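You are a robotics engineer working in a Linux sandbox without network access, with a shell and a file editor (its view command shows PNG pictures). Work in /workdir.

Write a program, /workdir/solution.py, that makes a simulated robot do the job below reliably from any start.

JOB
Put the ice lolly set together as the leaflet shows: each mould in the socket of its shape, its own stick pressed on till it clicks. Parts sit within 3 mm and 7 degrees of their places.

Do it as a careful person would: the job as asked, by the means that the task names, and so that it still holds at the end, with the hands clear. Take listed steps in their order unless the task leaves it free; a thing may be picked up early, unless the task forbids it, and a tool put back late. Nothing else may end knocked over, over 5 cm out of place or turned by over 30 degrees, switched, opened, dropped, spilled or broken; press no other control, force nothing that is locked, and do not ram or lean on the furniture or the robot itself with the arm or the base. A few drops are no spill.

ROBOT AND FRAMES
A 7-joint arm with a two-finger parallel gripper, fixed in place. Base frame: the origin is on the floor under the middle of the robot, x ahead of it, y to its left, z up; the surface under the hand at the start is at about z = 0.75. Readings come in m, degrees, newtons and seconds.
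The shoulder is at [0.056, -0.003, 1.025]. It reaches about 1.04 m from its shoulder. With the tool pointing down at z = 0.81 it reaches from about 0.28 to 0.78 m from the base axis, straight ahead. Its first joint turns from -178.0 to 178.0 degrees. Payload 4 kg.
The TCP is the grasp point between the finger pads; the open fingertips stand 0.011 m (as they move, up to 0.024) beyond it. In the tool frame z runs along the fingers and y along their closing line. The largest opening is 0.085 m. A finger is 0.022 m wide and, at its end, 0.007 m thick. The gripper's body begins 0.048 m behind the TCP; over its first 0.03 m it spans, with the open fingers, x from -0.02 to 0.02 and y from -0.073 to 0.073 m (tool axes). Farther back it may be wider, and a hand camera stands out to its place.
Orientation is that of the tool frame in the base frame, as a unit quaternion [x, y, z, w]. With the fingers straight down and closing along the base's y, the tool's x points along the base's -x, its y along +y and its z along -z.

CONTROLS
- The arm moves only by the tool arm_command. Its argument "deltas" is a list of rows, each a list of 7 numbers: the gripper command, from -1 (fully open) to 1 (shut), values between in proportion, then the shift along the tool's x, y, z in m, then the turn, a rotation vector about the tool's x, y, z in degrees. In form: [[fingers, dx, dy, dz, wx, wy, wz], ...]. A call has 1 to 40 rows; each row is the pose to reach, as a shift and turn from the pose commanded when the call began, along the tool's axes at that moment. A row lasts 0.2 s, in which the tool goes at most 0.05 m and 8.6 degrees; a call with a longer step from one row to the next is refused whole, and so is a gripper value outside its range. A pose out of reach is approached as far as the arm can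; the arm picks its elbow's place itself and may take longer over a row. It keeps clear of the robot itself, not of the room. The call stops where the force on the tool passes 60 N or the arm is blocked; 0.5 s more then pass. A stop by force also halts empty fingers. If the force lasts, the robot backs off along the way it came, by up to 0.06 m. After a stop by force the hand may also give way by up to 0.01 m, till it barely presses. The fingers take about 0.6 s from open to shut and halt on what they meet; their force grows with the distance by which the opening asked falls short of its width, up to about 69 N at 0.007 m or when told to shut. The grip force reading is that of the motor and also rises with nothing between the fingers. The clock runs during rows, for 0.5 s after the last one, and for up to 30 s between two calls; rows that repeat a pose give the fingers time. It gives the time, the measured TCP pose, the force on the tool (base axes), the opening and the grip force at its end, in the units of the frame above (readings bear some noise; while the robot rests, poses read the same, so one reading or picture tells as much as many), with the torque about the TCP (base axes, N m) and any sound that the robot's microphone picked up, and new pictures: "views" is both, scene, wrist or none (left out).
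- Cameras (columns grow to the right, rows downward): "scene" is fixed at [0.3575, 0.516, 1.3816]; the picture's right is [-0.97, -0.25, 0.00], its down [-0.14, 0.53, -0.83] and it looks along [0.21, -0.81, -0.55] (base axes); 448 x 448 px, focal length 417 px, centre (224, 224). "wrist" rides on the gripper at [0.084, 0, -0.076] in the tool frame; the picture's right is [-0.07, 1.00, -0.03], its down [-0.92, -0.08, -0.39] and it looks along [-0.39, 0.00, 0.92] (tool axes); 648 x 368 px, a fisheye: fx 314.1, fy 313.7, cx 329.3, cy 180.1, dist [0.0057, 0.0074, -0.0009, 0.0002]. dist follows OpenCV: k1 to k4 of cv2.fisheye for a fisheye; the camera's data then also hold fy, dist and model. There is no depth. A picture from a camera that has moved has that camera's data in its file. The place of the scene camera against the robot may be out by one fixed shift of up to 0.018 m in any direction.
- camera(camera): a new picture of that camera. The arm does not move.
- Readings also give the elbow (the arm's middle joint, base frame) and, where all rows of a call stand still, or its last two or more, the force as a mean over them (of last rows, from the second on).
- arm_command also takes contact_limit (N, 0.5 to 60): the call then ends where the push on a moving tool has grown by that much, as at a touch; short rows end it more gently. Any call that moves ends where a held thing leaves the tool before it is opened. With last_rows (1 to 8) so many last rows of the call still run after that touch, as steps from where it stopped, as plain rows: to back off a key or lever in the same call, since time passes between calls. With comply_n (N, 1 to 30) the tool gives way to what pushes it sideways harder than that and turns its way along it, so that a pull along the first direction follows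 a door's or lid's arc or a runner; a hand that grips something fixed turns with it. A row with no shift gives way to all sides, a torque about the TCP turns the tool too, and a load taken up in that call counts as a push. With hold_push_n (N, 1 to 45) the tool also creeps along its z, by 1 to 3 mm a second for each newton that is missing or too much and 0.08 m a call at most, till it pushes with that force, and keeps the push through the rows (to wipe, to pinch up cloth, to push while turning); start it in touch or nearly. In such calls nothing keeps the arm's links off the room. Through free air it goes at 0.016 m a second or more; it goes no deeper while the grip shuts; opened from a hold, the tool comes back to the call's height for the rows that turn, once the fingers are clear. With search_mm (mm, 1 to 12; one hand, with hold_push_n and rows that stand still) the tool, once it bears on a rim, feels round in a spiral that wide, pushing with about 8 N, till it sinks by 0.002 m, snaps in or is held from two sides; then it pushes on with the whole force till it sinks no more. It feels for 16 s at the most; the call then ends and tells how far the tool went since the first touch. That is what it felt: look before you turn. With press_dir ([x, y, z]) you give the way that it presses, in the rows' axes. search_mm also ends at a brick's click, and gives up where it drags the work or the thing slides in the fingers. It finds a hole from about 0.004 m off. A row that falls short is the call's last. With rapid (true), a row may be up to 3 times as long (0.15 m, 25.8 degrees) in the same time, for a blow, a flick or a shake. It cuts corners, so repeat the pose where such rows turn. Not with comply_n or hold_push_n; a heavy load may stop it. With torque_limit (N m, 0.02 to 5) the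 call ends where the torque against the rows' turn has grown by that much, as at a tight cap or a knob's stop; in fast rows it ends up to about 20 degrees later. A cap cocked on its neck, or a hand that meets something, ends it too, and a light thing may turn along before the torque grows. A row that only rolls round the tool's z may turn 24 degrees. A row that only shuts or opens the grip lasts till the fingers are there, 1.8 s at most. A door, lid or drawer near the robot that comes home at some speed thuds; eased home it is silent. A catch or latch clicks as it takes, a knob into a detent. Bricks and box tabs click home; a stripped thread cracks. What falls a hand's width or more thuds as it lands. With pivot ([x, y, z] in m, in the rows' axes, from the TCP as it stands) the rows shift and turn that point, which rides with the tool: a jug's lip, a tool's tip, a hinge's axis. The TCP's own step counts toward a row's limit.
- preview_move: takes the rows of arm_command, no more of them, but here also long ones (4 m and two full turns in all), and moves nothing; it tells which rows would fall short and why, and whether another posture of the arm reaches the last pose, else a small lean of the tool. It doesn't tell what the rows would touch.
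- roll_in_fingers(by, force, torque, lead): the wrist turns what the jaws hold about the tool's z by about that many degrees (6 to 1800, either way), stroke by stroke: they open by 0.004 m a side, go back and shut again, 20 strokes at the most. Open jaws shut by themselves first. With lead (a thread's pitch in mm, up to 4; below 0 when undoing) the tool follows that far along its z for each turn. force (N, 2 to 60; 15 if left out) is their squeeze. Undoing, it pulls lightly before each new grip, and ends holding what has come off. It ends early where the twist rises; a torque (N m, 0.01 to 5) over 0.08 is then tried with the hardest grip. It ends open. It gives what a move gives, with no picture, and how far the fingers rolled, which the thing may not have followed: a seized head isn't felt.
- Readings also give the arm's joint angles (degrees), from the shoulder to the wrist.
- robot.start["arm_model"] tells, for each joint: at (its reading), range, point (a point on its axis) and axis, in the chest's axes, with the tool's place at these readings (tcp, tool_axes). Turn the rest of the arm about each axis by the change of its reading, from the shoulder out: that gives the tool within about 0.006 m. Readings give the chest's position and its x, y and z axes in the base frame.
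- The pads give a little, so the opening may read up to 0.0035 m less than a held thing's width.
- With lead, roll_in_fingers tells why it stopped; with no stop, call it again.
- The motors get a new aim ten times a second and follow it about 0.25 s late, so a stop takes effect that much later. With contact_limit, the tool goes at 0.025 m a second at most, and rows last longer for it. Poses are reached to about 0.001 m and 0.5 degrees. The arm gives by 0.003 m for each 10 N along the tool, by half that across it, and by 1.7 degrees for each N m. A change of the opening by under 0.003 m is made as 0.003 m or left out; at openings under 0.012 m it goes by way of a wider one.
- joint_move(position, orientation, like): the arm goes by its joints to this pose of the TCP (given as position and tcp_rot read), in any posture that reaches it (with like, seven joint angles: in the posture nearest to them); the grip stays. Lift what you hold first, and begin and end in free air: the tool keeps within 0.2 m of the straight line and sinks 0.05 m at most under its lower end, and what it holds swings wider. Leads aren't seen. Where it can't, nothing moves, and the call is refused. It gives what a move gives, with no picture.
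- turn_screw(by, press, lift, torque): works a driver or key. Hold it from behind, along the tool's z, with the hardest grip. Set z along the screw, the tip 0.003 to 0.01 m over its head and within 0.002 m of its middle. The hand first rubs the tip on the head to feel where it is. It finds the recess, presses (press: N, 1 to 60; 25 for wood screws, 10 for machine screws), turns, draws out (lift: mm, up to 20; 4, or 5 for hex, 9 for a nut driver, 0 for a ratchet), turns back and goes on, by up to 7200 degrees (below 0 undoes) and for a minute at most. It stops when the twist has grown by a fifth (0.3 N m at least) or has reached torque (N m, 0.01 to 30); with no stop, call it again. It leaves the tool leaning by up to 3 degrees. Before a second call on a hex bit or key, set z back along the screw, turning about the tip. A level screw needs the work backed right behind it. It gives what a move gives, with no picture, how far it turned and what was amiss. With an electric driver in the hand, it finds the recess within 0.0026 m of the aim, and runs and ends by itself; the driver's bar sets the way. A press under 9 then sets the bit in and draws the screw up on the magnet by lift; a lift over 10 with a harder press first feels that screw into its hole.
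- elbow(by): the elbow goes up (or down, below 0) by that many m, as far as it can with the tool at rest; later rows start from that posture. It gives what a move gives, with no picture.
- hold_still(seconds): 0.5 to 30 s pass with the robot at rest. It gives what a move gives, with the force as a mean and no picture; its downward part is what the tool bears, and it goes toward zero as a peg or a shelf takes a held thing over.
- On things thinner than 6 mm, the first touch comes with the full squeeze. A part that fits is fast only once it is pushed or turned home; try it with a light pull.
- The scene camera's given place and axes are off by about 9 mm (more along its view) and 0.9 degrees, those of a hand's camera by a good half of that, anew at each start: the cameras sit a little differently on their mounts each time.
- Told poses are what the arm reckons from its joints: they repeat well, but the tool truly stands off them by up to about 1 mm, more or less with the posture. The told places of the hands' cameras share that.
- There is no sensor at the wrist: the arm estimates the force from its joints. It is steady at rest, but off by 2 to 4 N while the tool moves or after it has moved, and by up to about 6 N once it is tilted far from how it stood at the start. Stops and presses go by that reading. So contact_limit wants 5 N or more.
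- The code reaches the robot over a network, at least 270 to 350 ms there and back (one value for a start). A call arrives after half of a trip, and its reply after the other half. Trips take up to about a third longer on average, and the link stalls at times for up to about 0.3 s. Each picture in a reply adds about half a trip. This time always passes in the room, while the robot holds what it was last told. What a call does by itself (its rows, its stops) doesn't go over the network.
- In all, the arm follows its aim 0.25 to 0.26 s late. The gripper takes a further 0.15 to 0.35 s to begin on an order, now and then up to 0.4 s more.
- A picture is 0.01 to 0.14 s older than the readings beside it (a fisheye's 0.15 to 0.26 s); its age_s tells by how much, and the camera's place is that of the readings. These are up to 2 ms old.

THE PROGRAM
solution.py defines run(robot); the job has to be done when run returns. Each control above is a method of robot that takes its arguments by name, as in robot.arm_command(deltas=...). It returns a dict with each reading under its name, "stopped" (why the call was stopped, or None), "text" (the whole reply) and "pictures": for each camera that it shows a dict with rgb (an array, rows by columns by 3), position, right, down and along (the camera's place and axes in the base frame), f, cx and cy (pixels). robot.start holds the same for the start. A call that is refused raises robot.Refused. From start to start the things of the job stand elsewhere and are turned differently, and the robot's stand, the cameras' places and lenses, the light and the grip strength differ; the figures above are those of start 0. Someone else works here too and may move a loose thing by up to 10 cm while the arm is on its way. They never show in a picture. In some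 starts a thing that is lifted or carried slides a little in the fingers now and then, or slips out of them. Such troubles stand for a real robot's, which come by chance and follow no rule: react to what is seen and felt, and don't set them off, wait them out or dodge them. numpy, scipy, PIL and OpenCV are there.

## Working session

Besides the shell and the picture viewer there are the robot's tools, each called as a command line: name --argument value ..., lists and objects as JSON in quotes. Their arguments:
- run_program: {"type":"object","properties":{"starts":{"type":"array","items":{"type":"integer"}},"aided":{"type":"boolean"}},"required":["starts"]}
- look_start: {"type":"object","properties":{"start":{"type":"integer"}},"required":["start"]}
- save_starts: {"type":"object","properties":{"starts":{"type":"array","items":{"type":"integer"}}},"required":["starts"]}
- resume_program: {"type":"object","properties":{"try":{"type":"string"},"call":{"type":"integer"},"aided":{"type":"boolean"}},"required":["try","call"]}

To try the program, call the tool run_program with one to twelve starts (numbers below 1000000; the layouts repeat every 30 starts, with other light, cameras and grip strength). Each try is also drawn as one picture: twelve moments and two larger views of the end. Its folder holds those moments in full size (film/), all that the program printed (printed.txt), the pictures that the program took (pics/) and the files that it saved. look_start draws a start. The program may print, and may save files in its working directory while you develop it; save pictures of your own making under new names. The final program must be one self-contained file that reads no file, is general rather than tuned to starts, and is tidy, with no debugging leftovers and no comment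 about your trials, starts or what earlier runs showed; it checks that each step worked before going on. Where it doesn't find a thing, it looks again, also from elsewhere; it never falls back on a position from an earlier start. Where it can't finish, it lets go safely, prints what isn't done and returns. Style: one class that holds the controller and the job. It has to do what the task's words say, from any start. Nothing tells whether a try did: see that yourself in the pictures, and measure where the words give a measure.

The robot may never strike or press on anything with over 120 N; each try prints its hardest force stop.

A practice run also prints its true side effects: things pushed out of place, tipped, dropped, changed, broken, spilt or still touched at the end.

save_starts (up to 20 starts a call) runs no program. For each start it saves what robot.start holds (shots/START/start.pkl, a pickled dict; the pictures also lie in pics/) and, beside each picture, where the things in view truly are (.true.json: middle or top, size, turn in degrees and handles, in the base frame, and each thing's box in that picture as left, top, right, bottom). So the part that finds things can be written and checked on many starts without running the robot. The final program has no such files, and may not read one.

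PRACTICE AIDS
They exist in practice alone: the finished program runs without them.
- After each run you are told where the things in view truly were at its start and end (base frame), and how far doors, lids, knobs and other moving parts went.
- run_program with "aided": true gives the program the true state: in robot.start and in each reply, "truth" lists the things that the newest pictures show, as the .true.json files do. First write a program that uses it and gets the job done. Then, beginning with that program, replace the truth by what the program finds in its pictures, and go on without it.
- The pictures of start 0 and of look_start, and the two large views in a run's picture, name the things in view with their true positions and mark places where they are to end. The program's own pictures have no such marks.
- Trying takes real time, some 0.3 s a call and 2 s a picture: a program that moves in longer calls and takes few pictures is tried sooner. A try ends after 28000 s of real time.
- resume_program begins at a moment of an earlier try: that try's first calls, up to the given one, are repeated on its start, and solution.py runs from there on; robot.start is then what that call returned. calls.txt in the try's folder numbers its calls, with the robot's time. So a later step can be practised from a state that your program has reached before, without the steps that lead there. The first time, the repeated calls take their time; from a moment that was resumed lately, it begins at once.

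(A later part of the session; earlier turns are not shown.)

run_program --starts '[133,134,135,136,137,138,139,140,141,142,143,144]'

```text
start 133: the program ran to its end; ended at 760 s after 349 calls; force stops 0; side effects: none; picture: runs/033_start133/film.png
truly, at the start (base frame, m): lolly stand middle [0.617, -0.158, 0.76], turned 115.0 degrees; round lolly mould middle [0.636, 0.175, 0.804], turned 15.0 degrees; square lolly mould middle [0.731, 0.02, 0.804], turned 179.0 degrees; flat lolly mould middle [0.576, 0.1, 0.804], turned 130.0 degrees; hexagon lolly mould middle [0.713, 0.119, 0.804], turned 85.0 degrees; triangle lolly mould middle [0.65, 0.047, 0.804], turned -70.0 degrees; round lolly stick middle [0.471, -0.515, 0.814], turned -95.0 degrees; square lolly stick middle [0.452, -0.42, 0.814], turned 88.0 degrees; flat lolly stick middle [0.556, -0.418, 0.814], turned -55.0 degrees; hexagon lolly stick middle [0.639, -0.444, 0.814], turned -80.0 degrees; triangle lolly stick middle [0.558, -0.503, 0.813], turned 169.0 degrees; mould board middle [0.679, 0.117, 0.759], turned -120.0 degrees; kitchen scale tare button middle [0.48, 0.334, 0.763], slid to -0.0 (shut 0.0, open 0.002)
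truly, at the end (base frame, m): lolly stand middle [0.617, -0.158, 0.76], turned 115.0 degrees; round lolly mould middle [0.657, -0.176, 0.789], turned 101.0 degrees; square lolly mould middle [0.619, -0.224, 0.789], turned 115.0 degrees; flat lolly mould middle [0.592, -0.17, 0.789], turned 114.0 degrees; hexagon lolly mould middle [0.566, -0.115, 0.789], turned -5.0 degrees; triangle lolly mould middle [0.631, -0.112, 0.789], turned -4.0 degrees; round lolly stick middle [0.657, -0.176, 0.825], turned -127.0 degrees; square lolly stick middle [0.619, -0.224, 0.825], turned -155.0 degrees; flat lolly stick middle [0.592, -0.17, 0.825], turned -68.0 degrees; hexagon lolly stick middle [0.566, -0.115, 0.825], turned -4.0 degrees; triangle lolly stick middle [0.631, -0.114, 0.825], turned -125.0 degrees; stick board middle [0.54, -0.492, 0.778], turned -95.0 degrees
truly, parts that move: kitchen scale tare button slides from 0 (shut) to 2 (open) mm: -0 at the start, -0 to -0 on the way, -0 at the end
The set is put together.

start 134: the program ran to its end; ended at 706 s after 339 calls; force stops 0; side effects: none; picture: runs/033_start134/film.png
truly, at the start (base frame, m): lolly stand middle [0.626, -0.191, 0.77], turned 150.0 degrees; round lolly mould middle [0.504, -0.49, 0.819], turned -114.0 degrees; square lolly mould middle [0.563, -0.585, 0.819], turned -82.0 degrees; flat lolly mould middle [0.37, -0.563, 0.819], turned 150.0 degrees; hexagon lolly mould middle [0.403, -0.462, 0.819], turned -28.0 degrees; triangle lolly mould middle [0.467, -0.589, 0.819], turned -50.0 degrees; round lolly stick middle [0.589, 0.096, 0.83], turned -112.0 degrees; square lolly stick middle [0.8, 0.126, 0.829], turned -93.0 degrees; flat lolly stick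 middle [0.71, 0.171, 0.83], turned -72.0 degrees; hexagon lolly stick middle [0.611, 0.184, 0.829], turned 2.0 degrees; triangle lolly stick middle [0.69, 0.066, 0.83], turned -132.0 degrees; mould board middle [0.47, -0.506, 0.768], turned -100.0 degrees; lolly leaflet middle [0.877, -0.277, 0.885], turned -103.0 degrees
truly, at the end (base frame, m): lolly stand middle [0.626, -0.191, 0.77], turned 150.0 degrees; round lolly mould middle [0.675, -0.184, 0.802], turned -149.0 degrees; square lolly mould middle [0.67, -0.25, 0.802], turned -30.0 degrees; flat lolly mould middle [0.611, -0.217, 0.802], turned 152.0 degrees; hexagon lolly mould middle [0.553, -0.184, 0.802], turned 91.0 degrees; triangle lolly mould middle [0.61, -0.141, 0.802], turned 30.0 degrees; round lolly stick middle [0.675, -0.184, 0.842], turned -90.0 degrees; square lolly stick middle [0.67, -0.25, 0.842], turned -119.0 degrees; flat lolly stick middle [0.611, -0.217, 0.842], turned -30.0 degrees; hexagon lolly stick middle [0.553, -0.184, 0.842], turned -30.0 degrees; triangle lolly stick middle [0.611, -0.143, 0.842], turned -90.0 degrees; mould board middle [0.47, -0.506, 0.768], turned -100.0 degrees
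truly, parts that move: kitchen scale tare button slides from 0 (shut) to 2 (open) mm: -0 at the start, -0 to -0 on the way, -0 at the end
The set is put together.

start 135: the program ran to its end; ended at 747 s after 348 calls; force stops 0; side effects: none; picture: runs/033_start135/film.png
truly, at the start (base frame, m): lolly stand middle [0.558, -0.216, 0.778], turned 167.0 degrees; round lolly mould middle [0.698, 0.109, 0.828], turned -14.0 degrees; square lolly mould middle [0.736, 0.001, 0.828], turned 87.0 degrees; flat lolly mould middle [0.547, 0.066, 0.828], turned 138.0 degrees; hexagon lolly mould middle [0.603, 0.16, 0.828], turned 122.0 degrees; triangle lolly mould middle [0.639, 0.018, 0.828], turned -62.0 degrees; round lolly stick middle [0.416, -0.533, 0.839], turned -80.0 degrees; square lolly stick middle [0.474, -0.422, 0.84], turned -148.0 degrees; flat lolly stick middle [0.565, -0.469, 0.84], turned -83.0 degrees; hexagon lolly stick middle [0.635, -0.54, 0.84], turned -108.0 degrees; triangle lolly stick middle [0.525, -0.572, 0.84], turned -143.0 degrees; stick board middle [0.509, -0.536, 0.799], turned -123.0 degrees
truly, at the end (base frame, m): lolly stand middle [0.559, -0.216, 0.778], turned 167.0 degrees; round lolly mould middle [0.604, -0.194, 0.811], turned -102.0 degrees; square lolly mould middle [0.618, -0.262, 0.811], turned 78.0 degrees; flat lolly mould middle [0.551, -0.247, 0.811], turned 166.0 degrees; hexagon lolly mould middle [0.484, -0.23, 0.811], turned 46.0 degrees; triangle lolly mould middle [0.531, -0.172, 0.811], turned -73.0 degrees; round lolly stick middle [0.604, -0.194, 0.853], turned -99.0 degrees; square lolly stick middle [0.618, -0.262, 0.853], turned -13.0 degrees; flat lolly stick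 middle [0.552, -0.247, 0.853], turned -13.0 degrees; hexagon lolly stick middle [0.484, -0.23, 0.853], turned -134.0 degrees; triangle lolly stick middle [0.53, -0.173, 0.853], turned -73.0 degrees; stick board middle [0.509, -0.535, 0.799], turned -123.0 degrees
truly, parts that move: kitchen scale tare button slides from 0 (shut) to 2 (open) mm: -0 at the start, -0 to -0 on the way, -0 at the end
The set is put together.

start 136: the program ran to its end; ended at 722 s after 343 calls; force stops 0; side effects: none; picture: runs/033_start136/film.png
truly, at the start (base frame, m): lolly stand middle [0.586, 0.11, 0.771], turned -82.0 degrees; round lolly mould middle [0.62, 0.489, 0.821], turned 92.0 degrees; square lolly mould middle [0.707, 0.415, 0.821], turned 128.0 degrees; flat lolly mould middle [0.512, 0.375, 0.821], turned 161.0 degrees; hexagon lolly mould middle [0.512, 0.484, 0.821], turned 51.0 degrees; triangle lolly mould middle [0.615, 0.381, 0.821], turned -30.0 degrees; round lolly stick middle [0.597, -0.21, 0.832], turned -77.0 degrees; square lolly stick middle [0.558, -0.109, 0.832], turned -102.0 degrees; flat lolly stick middle [0.655, -0.077, 0.832], turned -37.0 degrees; hexagon lolly stick middle [0.754, -0.077, 0.832], turned -62.0 degrees; triangle lolly stick middle [0.713, -0.173, 0.832], turned 162.0 degrees; stick board middle [0.664, -0.163, 0.792], turned -77.0 degrees; porridge oats box middle [0.64, -0.441, 0.865], turned -92.0 degrees; washing-up liquid middle [0.51, -0.491, 0.848], turned 24.0 degrees
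truly, at the end (base frame, m): lolly stand middle [0.587, 0.11, 0.771], turned -82.0 degrees; round lolly mould middle [0.55, 0.144, 0.804], turned 122.0 degrees; square lolly mould middle [0.608, 0.183, 0.804], turned 98.0 degrees; flat lolly mould middle [0.618, 0.114, 0.804], turned 98.0 degrees; hexagon lolly mould middle [0.627, 0.047, 0.804], turned -21.0 degrees; triangle lolly mould middle [0.558, 0.067, 0.804], turned -82.0 degrees; round lolly stick middle [0.55, 0.144, 0.845], turned -45.0 degrees; square lolly stick middle [0.608, 0.183, 0.845], turned 8.0 degrees; flat lolly stick middle [0.618, 0.115, 0.845], turned -82.0 degrees; hexagon lolly stick middle [0.627, 0.047, 0.845], turned -83.0 degrees; triangle lolly stick middle [0.557, 0.067, 0.845], turned 158.0 degrees; porridge oats box middle [0.64, -0.441, 0.865], turned -92.0 degrees; washing-up liquid middle [0.51, -0.491, 0.848], turned 24.0 degrees
truly, parts that move: kitchen scale tare button slides from 0 (shut) to 2 (open) mm: -0 at the start, -0 to -0 on the way, -0 at the end
The set is put together.

start 137: the program ran to its end; ended at 722 s after 341 calls; force stops 0; side effects: none; picture: runs/033_start137/film.png
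truly, at the start (base frame, m): lolly stand middle [0.666, -0.074, 0.768], turned -89.0 degrees; round lolly mould middle [0.721, -0.405, 0.815], turned 40.0 degrees; square lolly mould middle [0.556, -0.297, 0.815], turned -55.0 degrees; flat lolly mould middle [0.746, -0.304, 0.815], turned -22.0 degrees; hexagon lolly mould middle [0.62, -0.385, 0.815], turned -174.0 degrees; triangle lolly mould middle [0.649, -0.286, 0.815], turned 135.0 degrees; round lolly stick middle [0.673, 0.259, 0.825], turned -167.0 degrees; square lolly stick middle [0.721, 0.167, 0.826], turned 75.0 degrees; flat lolly stick middle [0.627, 0.14, 0.826], turned 140.0 degrees; hexagon lolly stick middle [0.533, 0.144, 0.826], turned 115.0 degrees; triangle lolly stick middle [0.589, 0.237, 0.826], turned 80.0 degrees; stick board middle [0.623, 0.222, 0.788], turned 100.0 degrees; kitchen roll middle [0.375, -0.252, 0.865], turned -164.0 degrees
truly, at the end (base frame, m): lolly stand middle [0.666, -0.074, 0.768], turned -89.0 degrees; round lolly mould middle [0.636, -0.037, 0.799], turned 28.0 degrees; square lolly mould middle [0.696, -0.008, 0.799], turned 1.0 degrees; flat lolly mould middle [0.696, -0.074, 0.799], turned -89.0 degrees; hexagon lolly mould middle [0.697, -0.139, 0.799], turned -149.0 degrees; triangle lolly mould middle [0.632, -0.112, 0.799], turned 151.0 degrees; round lolly stick middle [0.636, -0.037, 0.838], turned 166.0 degrees; square lolly stick middle [0.696, -0.008, 0.838], turned 1.0 degrees; flat lolly stick middle [0.696, -0.073, 0.838], turned 90.0 degrees; hexagon lolly stick middle [0.697, -0.139, 0.838], turned 91.0 degrees; triangle lolly stick middle [0.633, -0.112, 0.838], turned 150.0 degrees; kitchen roll middle [0.375, -0.252, 0.865],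 turned -164.0 degrees; washing-up liquid middle [0.479, -0.673, 0.846], turned 74.0 degrees
truly, parts that move: kitchen scale tare button slides from 0 (shut) to 2 (open) mm: -0 at the start, -0 to -0 on the way, -0 at the end
The set is put together.

start 138: the program ran to its end; ended at 735 s after 343 calls; force stops 0; side effects: none; picture: runs/033_start138/film.png
truly, at the start (base frame, m): lolly stand middle [0.582, -0.188, 0.767], turned 46.0 degrees; round lolly mould middle [0.553, -0.464, 0.815], turned 99.0 degrees; square lolly mould middle [0.621, -0.55, 0.815], turned 116.0 degrees; flat lolly mould middle [0.43, -0.551, 0.815], turned 157.0 degrees; hexagon lolly mould middle [0.45, -0.449, 0.815], turned 102.0 degrees; triangle lolly mould middle [0.528, -0.565, 0.815], turned -43.0 degrees; round lolly stick middle [0.534, 0.112, 0.825], turned -108.0 degrees; square lolly stick middle [0.552, 0.215, 0.825], turned -133.0 degrees; flat lolly stick middle [0.648, 0.194, 0.825], turned -68.0 degrees; hexagon lolly stick middle [0.73, 0.145, 0.825], turned -93.0 degrees; triangle lolly stick middle [0.652, 0.083, 0.825], turned -123.0 degrees; mould board middle [0.521, -0.483, 0.765], turned -93.0 degrees
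truly, at the end (base frame, m): lolly stand middle [0.583, -0.188, 0.767], turned 46.0 degrees; round lolly mould middle [0.58, -0.236, 0.798], turned 145.0 degrees; square lolly mould middle [0.516, -0.215, 0.798], turned -134.0 degrees; flat lolly mould middle [0.562, -0.168, 0.798], turned -134.0 degrees; hexagon lolly mould middle [0.607, -0.12, 0.798], turned 106.0 degrees; triangle lolly mould middle [0.634, -0.185, 0.798], turned -74.0 degrees; round lolly stick middle [0.58, -0.236, 0.838], turned -59.0 degrees; square lolly stick middle [0.516, -0.215, 0.838], turned -134.0 degrees; flat lolly stick middle [0.562, -0.167, 0.838], turned -134.0 degrees; hexagon lolly stick middle [0.607, -0.12, 0.838], turned -75.0 degrees; triangle lolly stick middle [0.633, -0.185, 0.838], turned -74.0 degrees; mould board middle [0.521, -0.483, 0.765], turned -93.0 degrees
truly, parts that move: kitchen scale tare button slides from 0 (shut) to 2 (open) mm: -0 at the start, -0 to -0 on the way, -0 at the end
The set is put together.

start 139: the program ran to its end; ended at 716 s after 342 calls; force stops 0; side effects: none; picture: runs/033_start139/film.png
truly, at the start (base frame, m): lolly stand middle [0.636, -0.089, 0.763], turned -36.0 degrees; round lolly mould middle [0.64, 0.213, 0.809], turned -125.0 degrees; square lolly mould middle [0.703, 0.129, 0.809], turned -63.0 degrees; flat lolly mould middle [0.52, 0.134, 0.809], turned 155.0 degrees; hexagon lolly mould middle [0.542, 0.231, 0.809], turned -120.0 degrees; triangle lolly mould middle [0.613, 0.118, 0.809], turned -45.0 degrees; round lolly stick middle [0.528, -0.408, 0.819], turned -88.0 degrees; square lolly stick middle [0.509, -0.31, 0.819], turned -113.0 degrees; flat lolly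 stick middle [0.603, -0.297, 0.819], turned -48.0 degrees; hexagon lolly stick middle [0.692, -0.313, 0.819], turned -73.0 degrees; triangle lolly stick middle [0.636, -0.371, 0.814], turned -87.0 degrees; stick board middle [0.596, -0.376, 0.782], turned -88.0 degrees; mould board middle [0.609, 0.196, 0.761], turned -95.0 degrees
truly, at the end (base frame, m): lolly stand middle [0.636, -0.088, 0.763], turned -36.0 degrees; round lolly mould middle [0.59, -0.091, 0.793], turned -147.0 degrees; square lolly mould middle [0.602, -0.028, 0.793], turned -128.0 degrees; flat lolly mould middle [0.653, -0.065, 0.793], turned 142.0 degrees; hexagon lolly mould middle [0.704, -0.102, 0.793], turned -158.0 degrees; triangle lolly mould middle [0.646, -0.134, 0.793], turned -37.0 degrees; round lolly stick middle [0.59, -0.091, 0.831], turned -44.0 degrees; square lolly stick middle [0.602, -0.028, 0.831], turned -36.0 degrees; flat lolly stick middle [0.653, -0.065, 0.831], turned -37.0 degrees; hexagon lolly stick middle [0.704, -0.102, 0.831], turned -97.0 degrees; triangle lolly stick middle [0.646, -0.135, 0.831], turned -36.0 degrees; stick board middle [0.596, -0.376, 0.782], turned -88.0 degrees
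The set is put together.

start 140: the program ran to its end; ended at 769 s after 345 calls; force stops 0; side effects: none; picture: runs/033_start140/film.png
truly, at the start (base frame, m): lolly stand middle [0.563, 0.016, 0.759], turned -10.0 degrees; round lolly mould middle [0.488, 0.35, 0.809], turned -119.0 degrees; square lolly mould middle [0.692, 0.314, 0.809], turned -36.0 degrees; flat lolly mould middle [0.506, 0.243, 0.809], turned 178.0 degrees; hexagon lolly mould middle [0.594, 0.373, 0.809], turned -90.0 degrees; triangle lolly mould middle [0.607, 0.265, 0.809], turned -22.0 degrees; round lolly stick middle [0.601, -0.332, 0.82], turned 21.0 degrees; square lolly stick middle [0.782, -0.254, 0.82], turned -175.0 degrees; flat lolly stick middle [0.692, -0.231, 0.821], turned -62.0 degrees; hexagon lolly stick middle [0.595, -0.205, 0.82], turned 157.0 degrees; triangle lolly stick middle [0.692, -0.34, 0.821], turned -122.0 degrees; mould board middle [0.57, 0.342, 0.758], turned -72.0 degrees
truly, at the end (base frame, m): lolly stand middle [0.563, 0.016, 0.759], turned -10.0 degrees; round lolly mould middle [0.519, -0.01, 0.792], turned -127.0 degrees; square lolly mould middle [0.501, 0.059, 0.792], turned -10.0 degrees; flat lolly mould middle [0.569, 0.047, 0.792], turned 170.0 degrees; hexagon lolly mould middle [0.636, 0.034, 0.792], turned -130.0 degrees; triangle lolly mould middle [0.596, -0.026, 0.792], turned -129.0 degrees; round lolly stick middle [0.519, -0.01, 0.834], turned 10.0 degrees; square lolly stick middle [0.501, 0.059, 0.834], turned -101.0 degrees; flat lolly stick middle [0.569, 0.046, 0.834], turned -9.0 degrees; hexagon lolly stick middle [0.636, 0.034, 0.834], turned -130.0 degrees; triangle lolly stick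 middle [0.595, -0.026, 0.834], turned -131.0 degrees; spray bottle middle [0.569, -0.641, 0.876], turned 170.0 degrees; porridge oats box middle [0.713, -0.614, 0.856], turned -46.0 degrees
truly, parts that move: kitchen scale tare button slides from 0 (shut) to 2 (open) mm: -0 at the start, -0 to -0 on the way, -0 at the end
The set is put together.

start 141: the program ran to its end; ended at 744 s after 347 calls; force stops 0; side effects: none; picture: runs/033_start141/film.png
truly, at the start (base frame, m): lolly stand middle [0.665, -0.043, 0.775], turned 66.0 degrees; round lolly mould middle [0.66, -0.371, 0.822], turned 60.0 degrees; square lolly mould middle [0.586, -0.294, 0.822], turned -57.0 degrees; flat lolly mould middle [0.771, -0.275, 0.822], turned -17.0 degrees; hexagon lolly mould middle [0.761, -0.376, 0.822], turned 149.0 degrees; triangle lolly mould middle [0.675, -0.27, 0.822], turned 143.0 degrees; round lolly stick middle [0.573, 0.342, 0.832], turned 134.0 degrees; square lolly stick middle [0.654, 0.281, 0.832], turned 109.0 degrees; flat lolly stick middle [0.593, 0.207, 0.832], turned 174.0 degrees; hexagon lolly stick middle [0.515, 0.157, 0.832], turned 149.0 degrees; triangle lolly stick middle [0.508, 0.264, 0.832], turned 114.0 degrees; clear hopper middle [0.386, -0.184, 0.805], turned -152.0 degrees; washing-up liquid middle [0.401, -0.35, 0.853], turned 42.0 degrees; clear hopper middle [0.427, -0.044, 0.805], turned 143.0 degrees; mould board middle [0.689, -0.349, 0.774], turned 93.0 degrees
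truly, at the end (base frame, m): lolly stand middle [0.666, -0.043, 0.775], turned 66.0 degrees; round lolly mould middle [0.679, -0.088, 0.806], turned 121.0 degrees; square lolly mould middle [0.613, -0.09, 0.806], turned -24.0 degrees; flat lolly mould middle [0.639, -0.03, 0.806], turned 65.0 degrees; hexagon lolly mould middle [0.666, 0.029, 0.806], turned 125.0 degrees; triangle lolly mould middle [0.711, -0.024, 0.806], turned -174.0 degrees; round lolly stick middle [0.679, -0.088, 0.845], turned -153.0 degrees; square lolly stick middle [0.614, -0.09, 0.845], turned 66.0 degrees; flat lolly stick middle [0.639, -0.03, 0.845], turned -114.0 degrees; hexagon lolly stick middle [0.666, 0.029, 0.845], turned -175.0 degrees; triangle lolly stick middle [0.711, -0.023, 0.845], turned 66.0 degrees; washing-up liquid middle [0.401, -0.35, 0.853], turned 42.0 degrees; porridge oats box middle [0.71, -0.609, 0.859], turned 4.0 degrees
truly, parts that move: kitchen scale tare button slides from 0 (shut) to 2 (open) mm: -0 at the start, -0 to -0 on the way, -0 at the end
The set is put together.

start 142: the program ran to its end; ended at 717 s after 343 calls; force stops 0; side effects: none; picture: runs/033_start142/film.png
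truly, at the start (base frame, m): lolly stand middle [0.599, -0.1, 0.76], turned 171.0 degrees; round lolly mould middle [0.609, 0.212, 0.809], turned -157.0 degrees; square lolly mould middle [0.687, 0.131, 0.809], turned 23.0 degrees; flat lolly mould middle [0.492, 0.11, 0.809], turned -23.0 degrees; hexagon lolly mould middle [0.503, 0.216, 0.809], turned -66.0 degrees; triangle lolly mould middle [0.594, 0.106, 0.809], turned -37.0 degrees; round lolly stick middle [0.551, -0.428, 0.82], turned -110.0 degrees; square lolly stick middle [0.572, -0.323, 0.82], turned -135.0 degrees; flat lolly stick middle [0.67, -0.347, 0.82], turned -70.0 degrees; hexagon lolly stick middle [0.742, -0.41, 0.82], turned -37.0 degrees; triangle lolly stick middle [0.654, -0.454, 0.82], turned -130.0 degrees; kitchen roll middle [0.334, -0.248, 0.857], turned -95.0 degrees
truly, at the end (base frame, m): lolly stand middle [0.599, -0.1, 0.76], turned 171.0 degrees; round lolly mould middle [0.642, -0.075, 0.792], turned -180.0 degrees; square lolly mould middle [0.662, -0.141, 0.792], turned -9.0 degrees; flat lolly mould middle [0.595, -0.131, 0.792], turned -9.0 degrees; hexagon lolly mould middle [0.528, -0.119, 0.792], turned -130.0 degrees; triangle lolly mould middle [0.568, -0.059, 0.792], turned -69.0 degrees; round lolly stick middle [0.642, -0.075, 0.833], turned -144.0 degrees; square lolly stick middle [0.662, -0.141, 0.833], turned -9.0 degrees; flat lolly stick middle [0.595, -0.131, 0.833], turned -9.0 degrees; hexagon lolly stick middle [0.528, -0.119, 0.833], turned -70.0 degrees; triangle lolly stick middle [0.567, -0.06, 0.833], turned -70.0 degrees; kitchen roll middle [0.334, -0.248, 0.857], turned -95.0 degrees
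truly, parts that move: kitchen scale tare button slides from 0 (shut) to 2 (open) mm: -0 at the start, -0 to -0 on the way, -0 at the end
The set is put together.

start 143: the program ran to its end; ended at 736 s after 346 calls; force stops 0; side effects: none; picture: runs/033_start143/film.png
truly, at the start (base frame, m): lolly stand middle [0.487, -0.158, 0.76], turned 85.0 degrees; round lolly mould middle [0.503, -0.532, 0.807], turned 176.0 degrees; square lolly mould middle [0.458, -0.436, 0.807], turned -175.0 degrees; flat lolly mould middle [0.638, -0.476, 0.807], turned -36.0 degrees; hexagon lolly mould middle [0.596, -0.568, 0.807], turned -170.0 degrees; triangle lolly mould middle [0.548, -0.442, 0.807], turned 124.0 degrees; round lolly stick middle [0.666, 0.137, 0.817], turned 79.0 degrees; square lolly stick middle [0.661, 0.036, 0.817], turned 54.0 degrees; flat lolly stick middle [0.566, 0.033, 0.817], turned 171.0 degrees; hexagon lolly stick middle [0.47, 0.059, 0.812], turned 168.0 degrees; triangle lolly stick middle [0.566, 0.147, 0.817], turned 59.0 degrees; stick board middle [0.592, 0.121, 0.78], turned 79.0 degrees; kitchen scale middle [0.389, 0.424, 0.752], turned -144.0 degrees; kitchen scale tare button middle [0.294, 0.461, 0.762], slid to -0.0 (shut 0.0, open 0.002)
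truly, at the end (base frame, m): lolly stand middle [0.487, -0.159, 0.76], turned 86.0 degrees; round lolly mould middle [0.514, -0.196, 0.791], turned 158.0 degrees; square lolly mould middle [0.453, -0.22, 0.791], turned 176.0 degrees; flat lolly mould middle [0.458, -0.157, 0.791], turned -95.0 degrees; hexagon lolly mould middle [0.463, -0.093, 0.791], turned 146.0 degrees; triangle lolly mould middle [0.523, -0.126, 0.791], turned -155.0 degrees; round lolly stick middle [0.514, -0.196, 0.829], turned 167.0 degrees; square lolly stick middle [0.453, -0.22, 0.829], turned 85.0 degrees; flat lolly stick middle [0.458, -0.157, 0.829], turned 86.0 degrees; hexagon lolly stick middle [0.463, -0.093, 0.829], turned -94.0 degrees; triangle lolly stick middle [0.522, -0.125, 0.829], turned 84.0 degrees; mould board middle [0.537, -0.521, 0.759], turned 74.0 degrees; washing-up liquid middle [0.259, -0.338, 0.839], turned 173.0 degrees
truly, parts that move: kitchen scale tare button slides from 0 (shut) to 2 (open) mm: -0 at the start, -0 to -0 on the way, -0 at the end
The set is put together.

start 144: the program ran to its end; ended at 712 s after 338 calls; force stops 0; side effects: none; picture: runs/033_start144/film.png
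truly, at the start (base frame, m): lolly stand middle [0.662, 0.116, 0.769], turned 109.0 degrees; round lolly mould middle [0.679, 0.404, 0.814], turned 91.0 degrees; square lolly mould middle [0.744, 0.326, 0.814], turned 35.0 degrees; flat lolly mould middle [0.567, 0.32, 0.814], turned 159.0 degrees; hexagon lolly mould middle [0.583, 0.416, 0.814], turned 101.0 degrees; triangle lolly mould middle [0.658, 0.31, 0.814], turned -41.0 degrees; round lolly stick middle [0.584, -0.173, 0.824], turned -96.0 degrees; square lolly stick middle [0.587, -0.065, 0.824], turned -130.0 degrees; flat lolly stick middle [0.671, -0.076, 0.824], turned -56.0 degrees; hexagon lolly stick middle [0.754, -0.103, 0.824], turned -81.0 degrees; triangle lolly stick middle [0.68, -0.173, 0.824], turned -116.0 degrees; spray bottle middle [0.427, 0.105, 0.888], turned -62.0 degrees; stick board middle [0.653, -0.151, 0.788], turned -96.0 degrees; porridge oats box middle [0.519, -0.479, 0.865], turned -14.0 degrees
truly, at the end (base frame, m): lolly stand middle [0.662, 0.116, 0.769], turned 109.0 degrees; round lolly mould middle [0.701, 0.093, 0.799], turned 16.0 degrees; square lolly mould middle [0.657, 0.05, 0.799], turned 19.0 degrees; flat lolly mould middle [0.637, 0.107, 0.799], turned 109.0 degrees; hexagon lolly mould middle [0.617, 0.166, 0.799], turned 49.0 degrees; triangle lolly mould middle [0.681, 0.161, 0.799], turned -12.0 degrees; round lolly stick middle [0.701, 0.093, 0.836], turned -23.0 degrees; square lolly stick middle [0.657, 0.05, 0.836], turned -72.0 degrees; flat lolly stick middle [0.637, 0.107, 0.836], turned -71.0 degrees; hexagon lolly stick middle [0.617, 0.166, 0.836], turned -11.0 degrees; triangle lolly stick middle [0.681, 0.159, 0.836], turned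 -132.0 degrees; porridge oats box middle [0.519, -0.479, 0.865], turned -14.0 degrees
truly, parts that move: kitchen scale tare button slides from 0 (shut) to 2 (open) mm: -0 at the start, -0 to -0 on the way, -0 at the end
The set is put together.
```

```bash
cd /workdir; cmp solution.py runs/033_start133/solution.py && echo same file; for r in runs/033_*; do echo -n "$(grep -ci snap $r/calls.txt) "; done; echo; cat > chk.py <<'EOF'
import numpy as np
# stand x y z yaw | moulds round square flat hex tri | sticks likewise
D={133:"617 -158 760 115 657 -176 789 101 619 -224 789 115 592 -170 789 114 566 -115 789 -5 631 -112 789 -4 657 -176 825 -127 619 -224 825 -155 592 -170 825 -68 566 -115 825 -4 631 -114 825 -125",
134:"626 -191 770 150 675 -184 802 -149 670 -250 802 -30 611 -217 802 152 553 -184 802 91 610 -141 802 30 675 -184 842 -90 670 -250 842 -119 611 -217 842 -30 553 -184 842 -30 611 -143 842 -90",
135:"559 -216 778 167 604 -194 811 -102 618 -262 811 78 551 -247 811 166 484 -230 811 46 531 -172 811 -73 604 -194 853 -99 618 -262 853 -13 552 -247 853 -13 484 -230 853 -134 530 -173 853 -73",
136:"587 110 771 -82 550 144 804 122 608 183 804 98 618 114 804 98 627 47 804 -21 558 67 804 -82 550 144 845 -45 608 183 845 8 618 115 845 -82 627 47 845 -83 557 67 845 158",
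137:"666 -74 768 -89 636 -37 799 28 696 -8 799 1 696 -74 799 -89 697 -139 799 -149 632 -112 799 151 636 -37 838 166 696 -8 838 1 696 -73 838 90 697 -139 838 91 633 -112 838 150",
138:"583 -188 767 46 580 -236 798 145 516 -215 798 -134 562 -168 798 -134 607 -120 798 106 634 -185 798 -74 580 -236 838 -59 516 -215 838 -134 562 -167 838 -134 607 -120 838 -75 633 -185 838 -74",
139:"636 -88 763 -36 590 -91 793 -147 602 -28 793 -128 653 -65 793 142 704 -102 793 -158 646 -134 793 -37 590 -91 831 -44 602 -28 831 -36 653 -65 831 -37 704 -102 831 -97 646 -135 831 -36",
140:"563 16 759 -10 519 -10 792 -127 501 59 792 -10 569 47 792 170 636 34 792 -130 596 -26 792 -129 519 -10 834 10 501 59 834 -101 569 46 834 -9 636 34 834 -130 595 -26 834 -131",
141:"666 -43 775 66 679 -88 806 121 613 -90 806 -24 639 -30 806 65 666 29 806 125 711 -24 806 -174 679 -88 845 -153 614 -90 845 66 639 -30 845 -114 666 29 845 -175 711 -23 845 66",
142:"599 -100 760 171 642 -75 792 -180 662 -141 792 -9 595 -131 792 -9 528 -119 792 -130 568 -59 792 -69 642 -75 833 -144 662 -141 833 -9 595 -131 833 -9 528 -119 833 -70 567 -60 833 -70",
143:"487 -159 760 86 514 -196 791 158 453 -220 791 176 458 -157 791 -95 463 -93 791 146 523 -126 791 -155 514 -196 829 167 453 -220 829 85 458 -157 829 86 463 -93 829 -94 522 -125 829 84",
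144:"662 116 769 109 701 93 799 16 657 50 799 19 637 107 799 109 617 166 799 49 681 161 799 -12 701 93 836 -23 657 50 836 -72 637 107 836 -71 617 166 836 -11 681 159 836 -132"}
S=np.array([-36-30j,-64+29j,29j,64+29j,36-33j]*2); F=np.array([1,90,180,60,120]*2)
for s,t in D.items():
    a=np.array(t.split(),float).reshape(11,4); loc=((a[1:,0]-a[0,0])+1j*(a[1:,1]-a[0,1]))*np.exp(-1j*np.radians(a[0,3]))
    k=abs(loc[3]-loc[1])/128; yaw=(a[1:,3]-a[0,3]+F/2)%F-F/2
    print(s,'k %.2f xy %.1f yaw %.0f mould dz %.1f stick dz %.1f'%(k,abs(loc-S*k).max(),abs(yaw).max(),abs(a[1:6,2]-a[0,2]-30.5*k).max(),abs(a[6:,2]-a[1:6,2]-38.5*k).max()))
EOF
python3 chk.py
```

```text
same file
0 0 0 0 0 0 0 0 0 0 0 0 
133 k 0.95 xy 1.9 yaw 3 mould dz 0.1 stick dz 0.5
134 k 1.05 xy 1.5 yaw 2 mould dz 0.0 stick dz 0.4
135 k 1.08 xy 1.9 yaw 1 mould dz 0.2 stick dz 0.6
136 k 1.07 xy 0.8 yaw 1 mould dz 0.3 stick dz 0.3
137 k 1.02 xy 1.5 yaw 1 mould dz 0.2 stick dz 0.4
138 k 1.03 xy 0.9 yaw 1 mould dz 0.3 stick dz 0.4
139 k 0.98 xy 1.2 yaw 2 mould dz 0.0 stick dz 0.1
140 k 1.07 xy 1.2 yaw 1 mould dz 0.3 stick dz 0.7
141 k 1.02 xy 1.5 yaw 1 mould dz 0.0 stick dz 0.2
142 k 1.06 xy 1.3 yaw 1 mould dz 0.4 stick dz 0.2
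143 k 1.00 xy 0.9 yaw 2 mould dz 0.6 stick dz 0.3
144 k 0.96 xy 2.1 yaw 1 mould dz 0.8 stick dz 0.1
```

View /workdir/runs/033_start140/film.png

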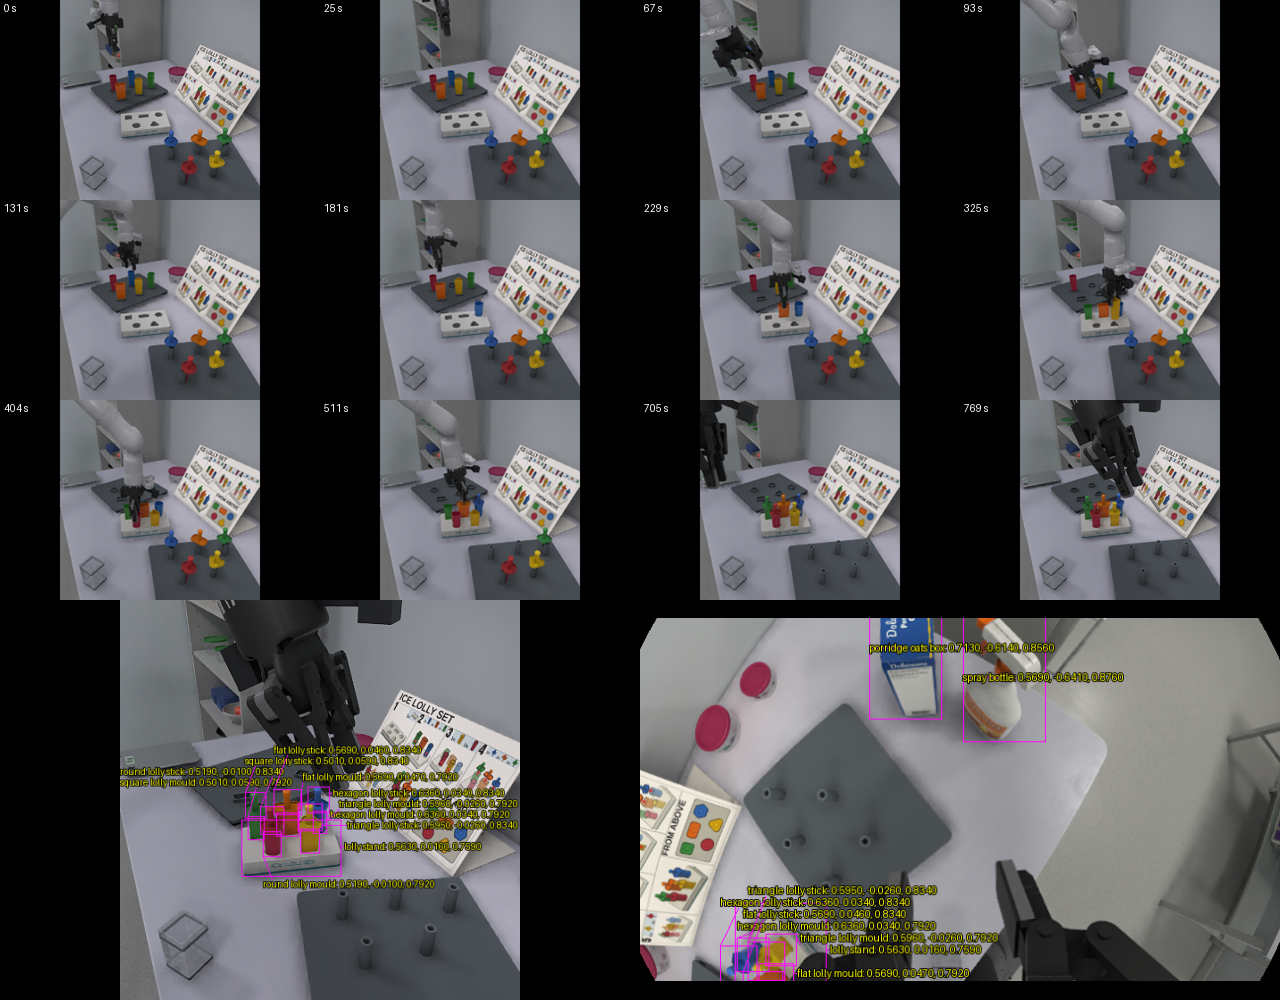

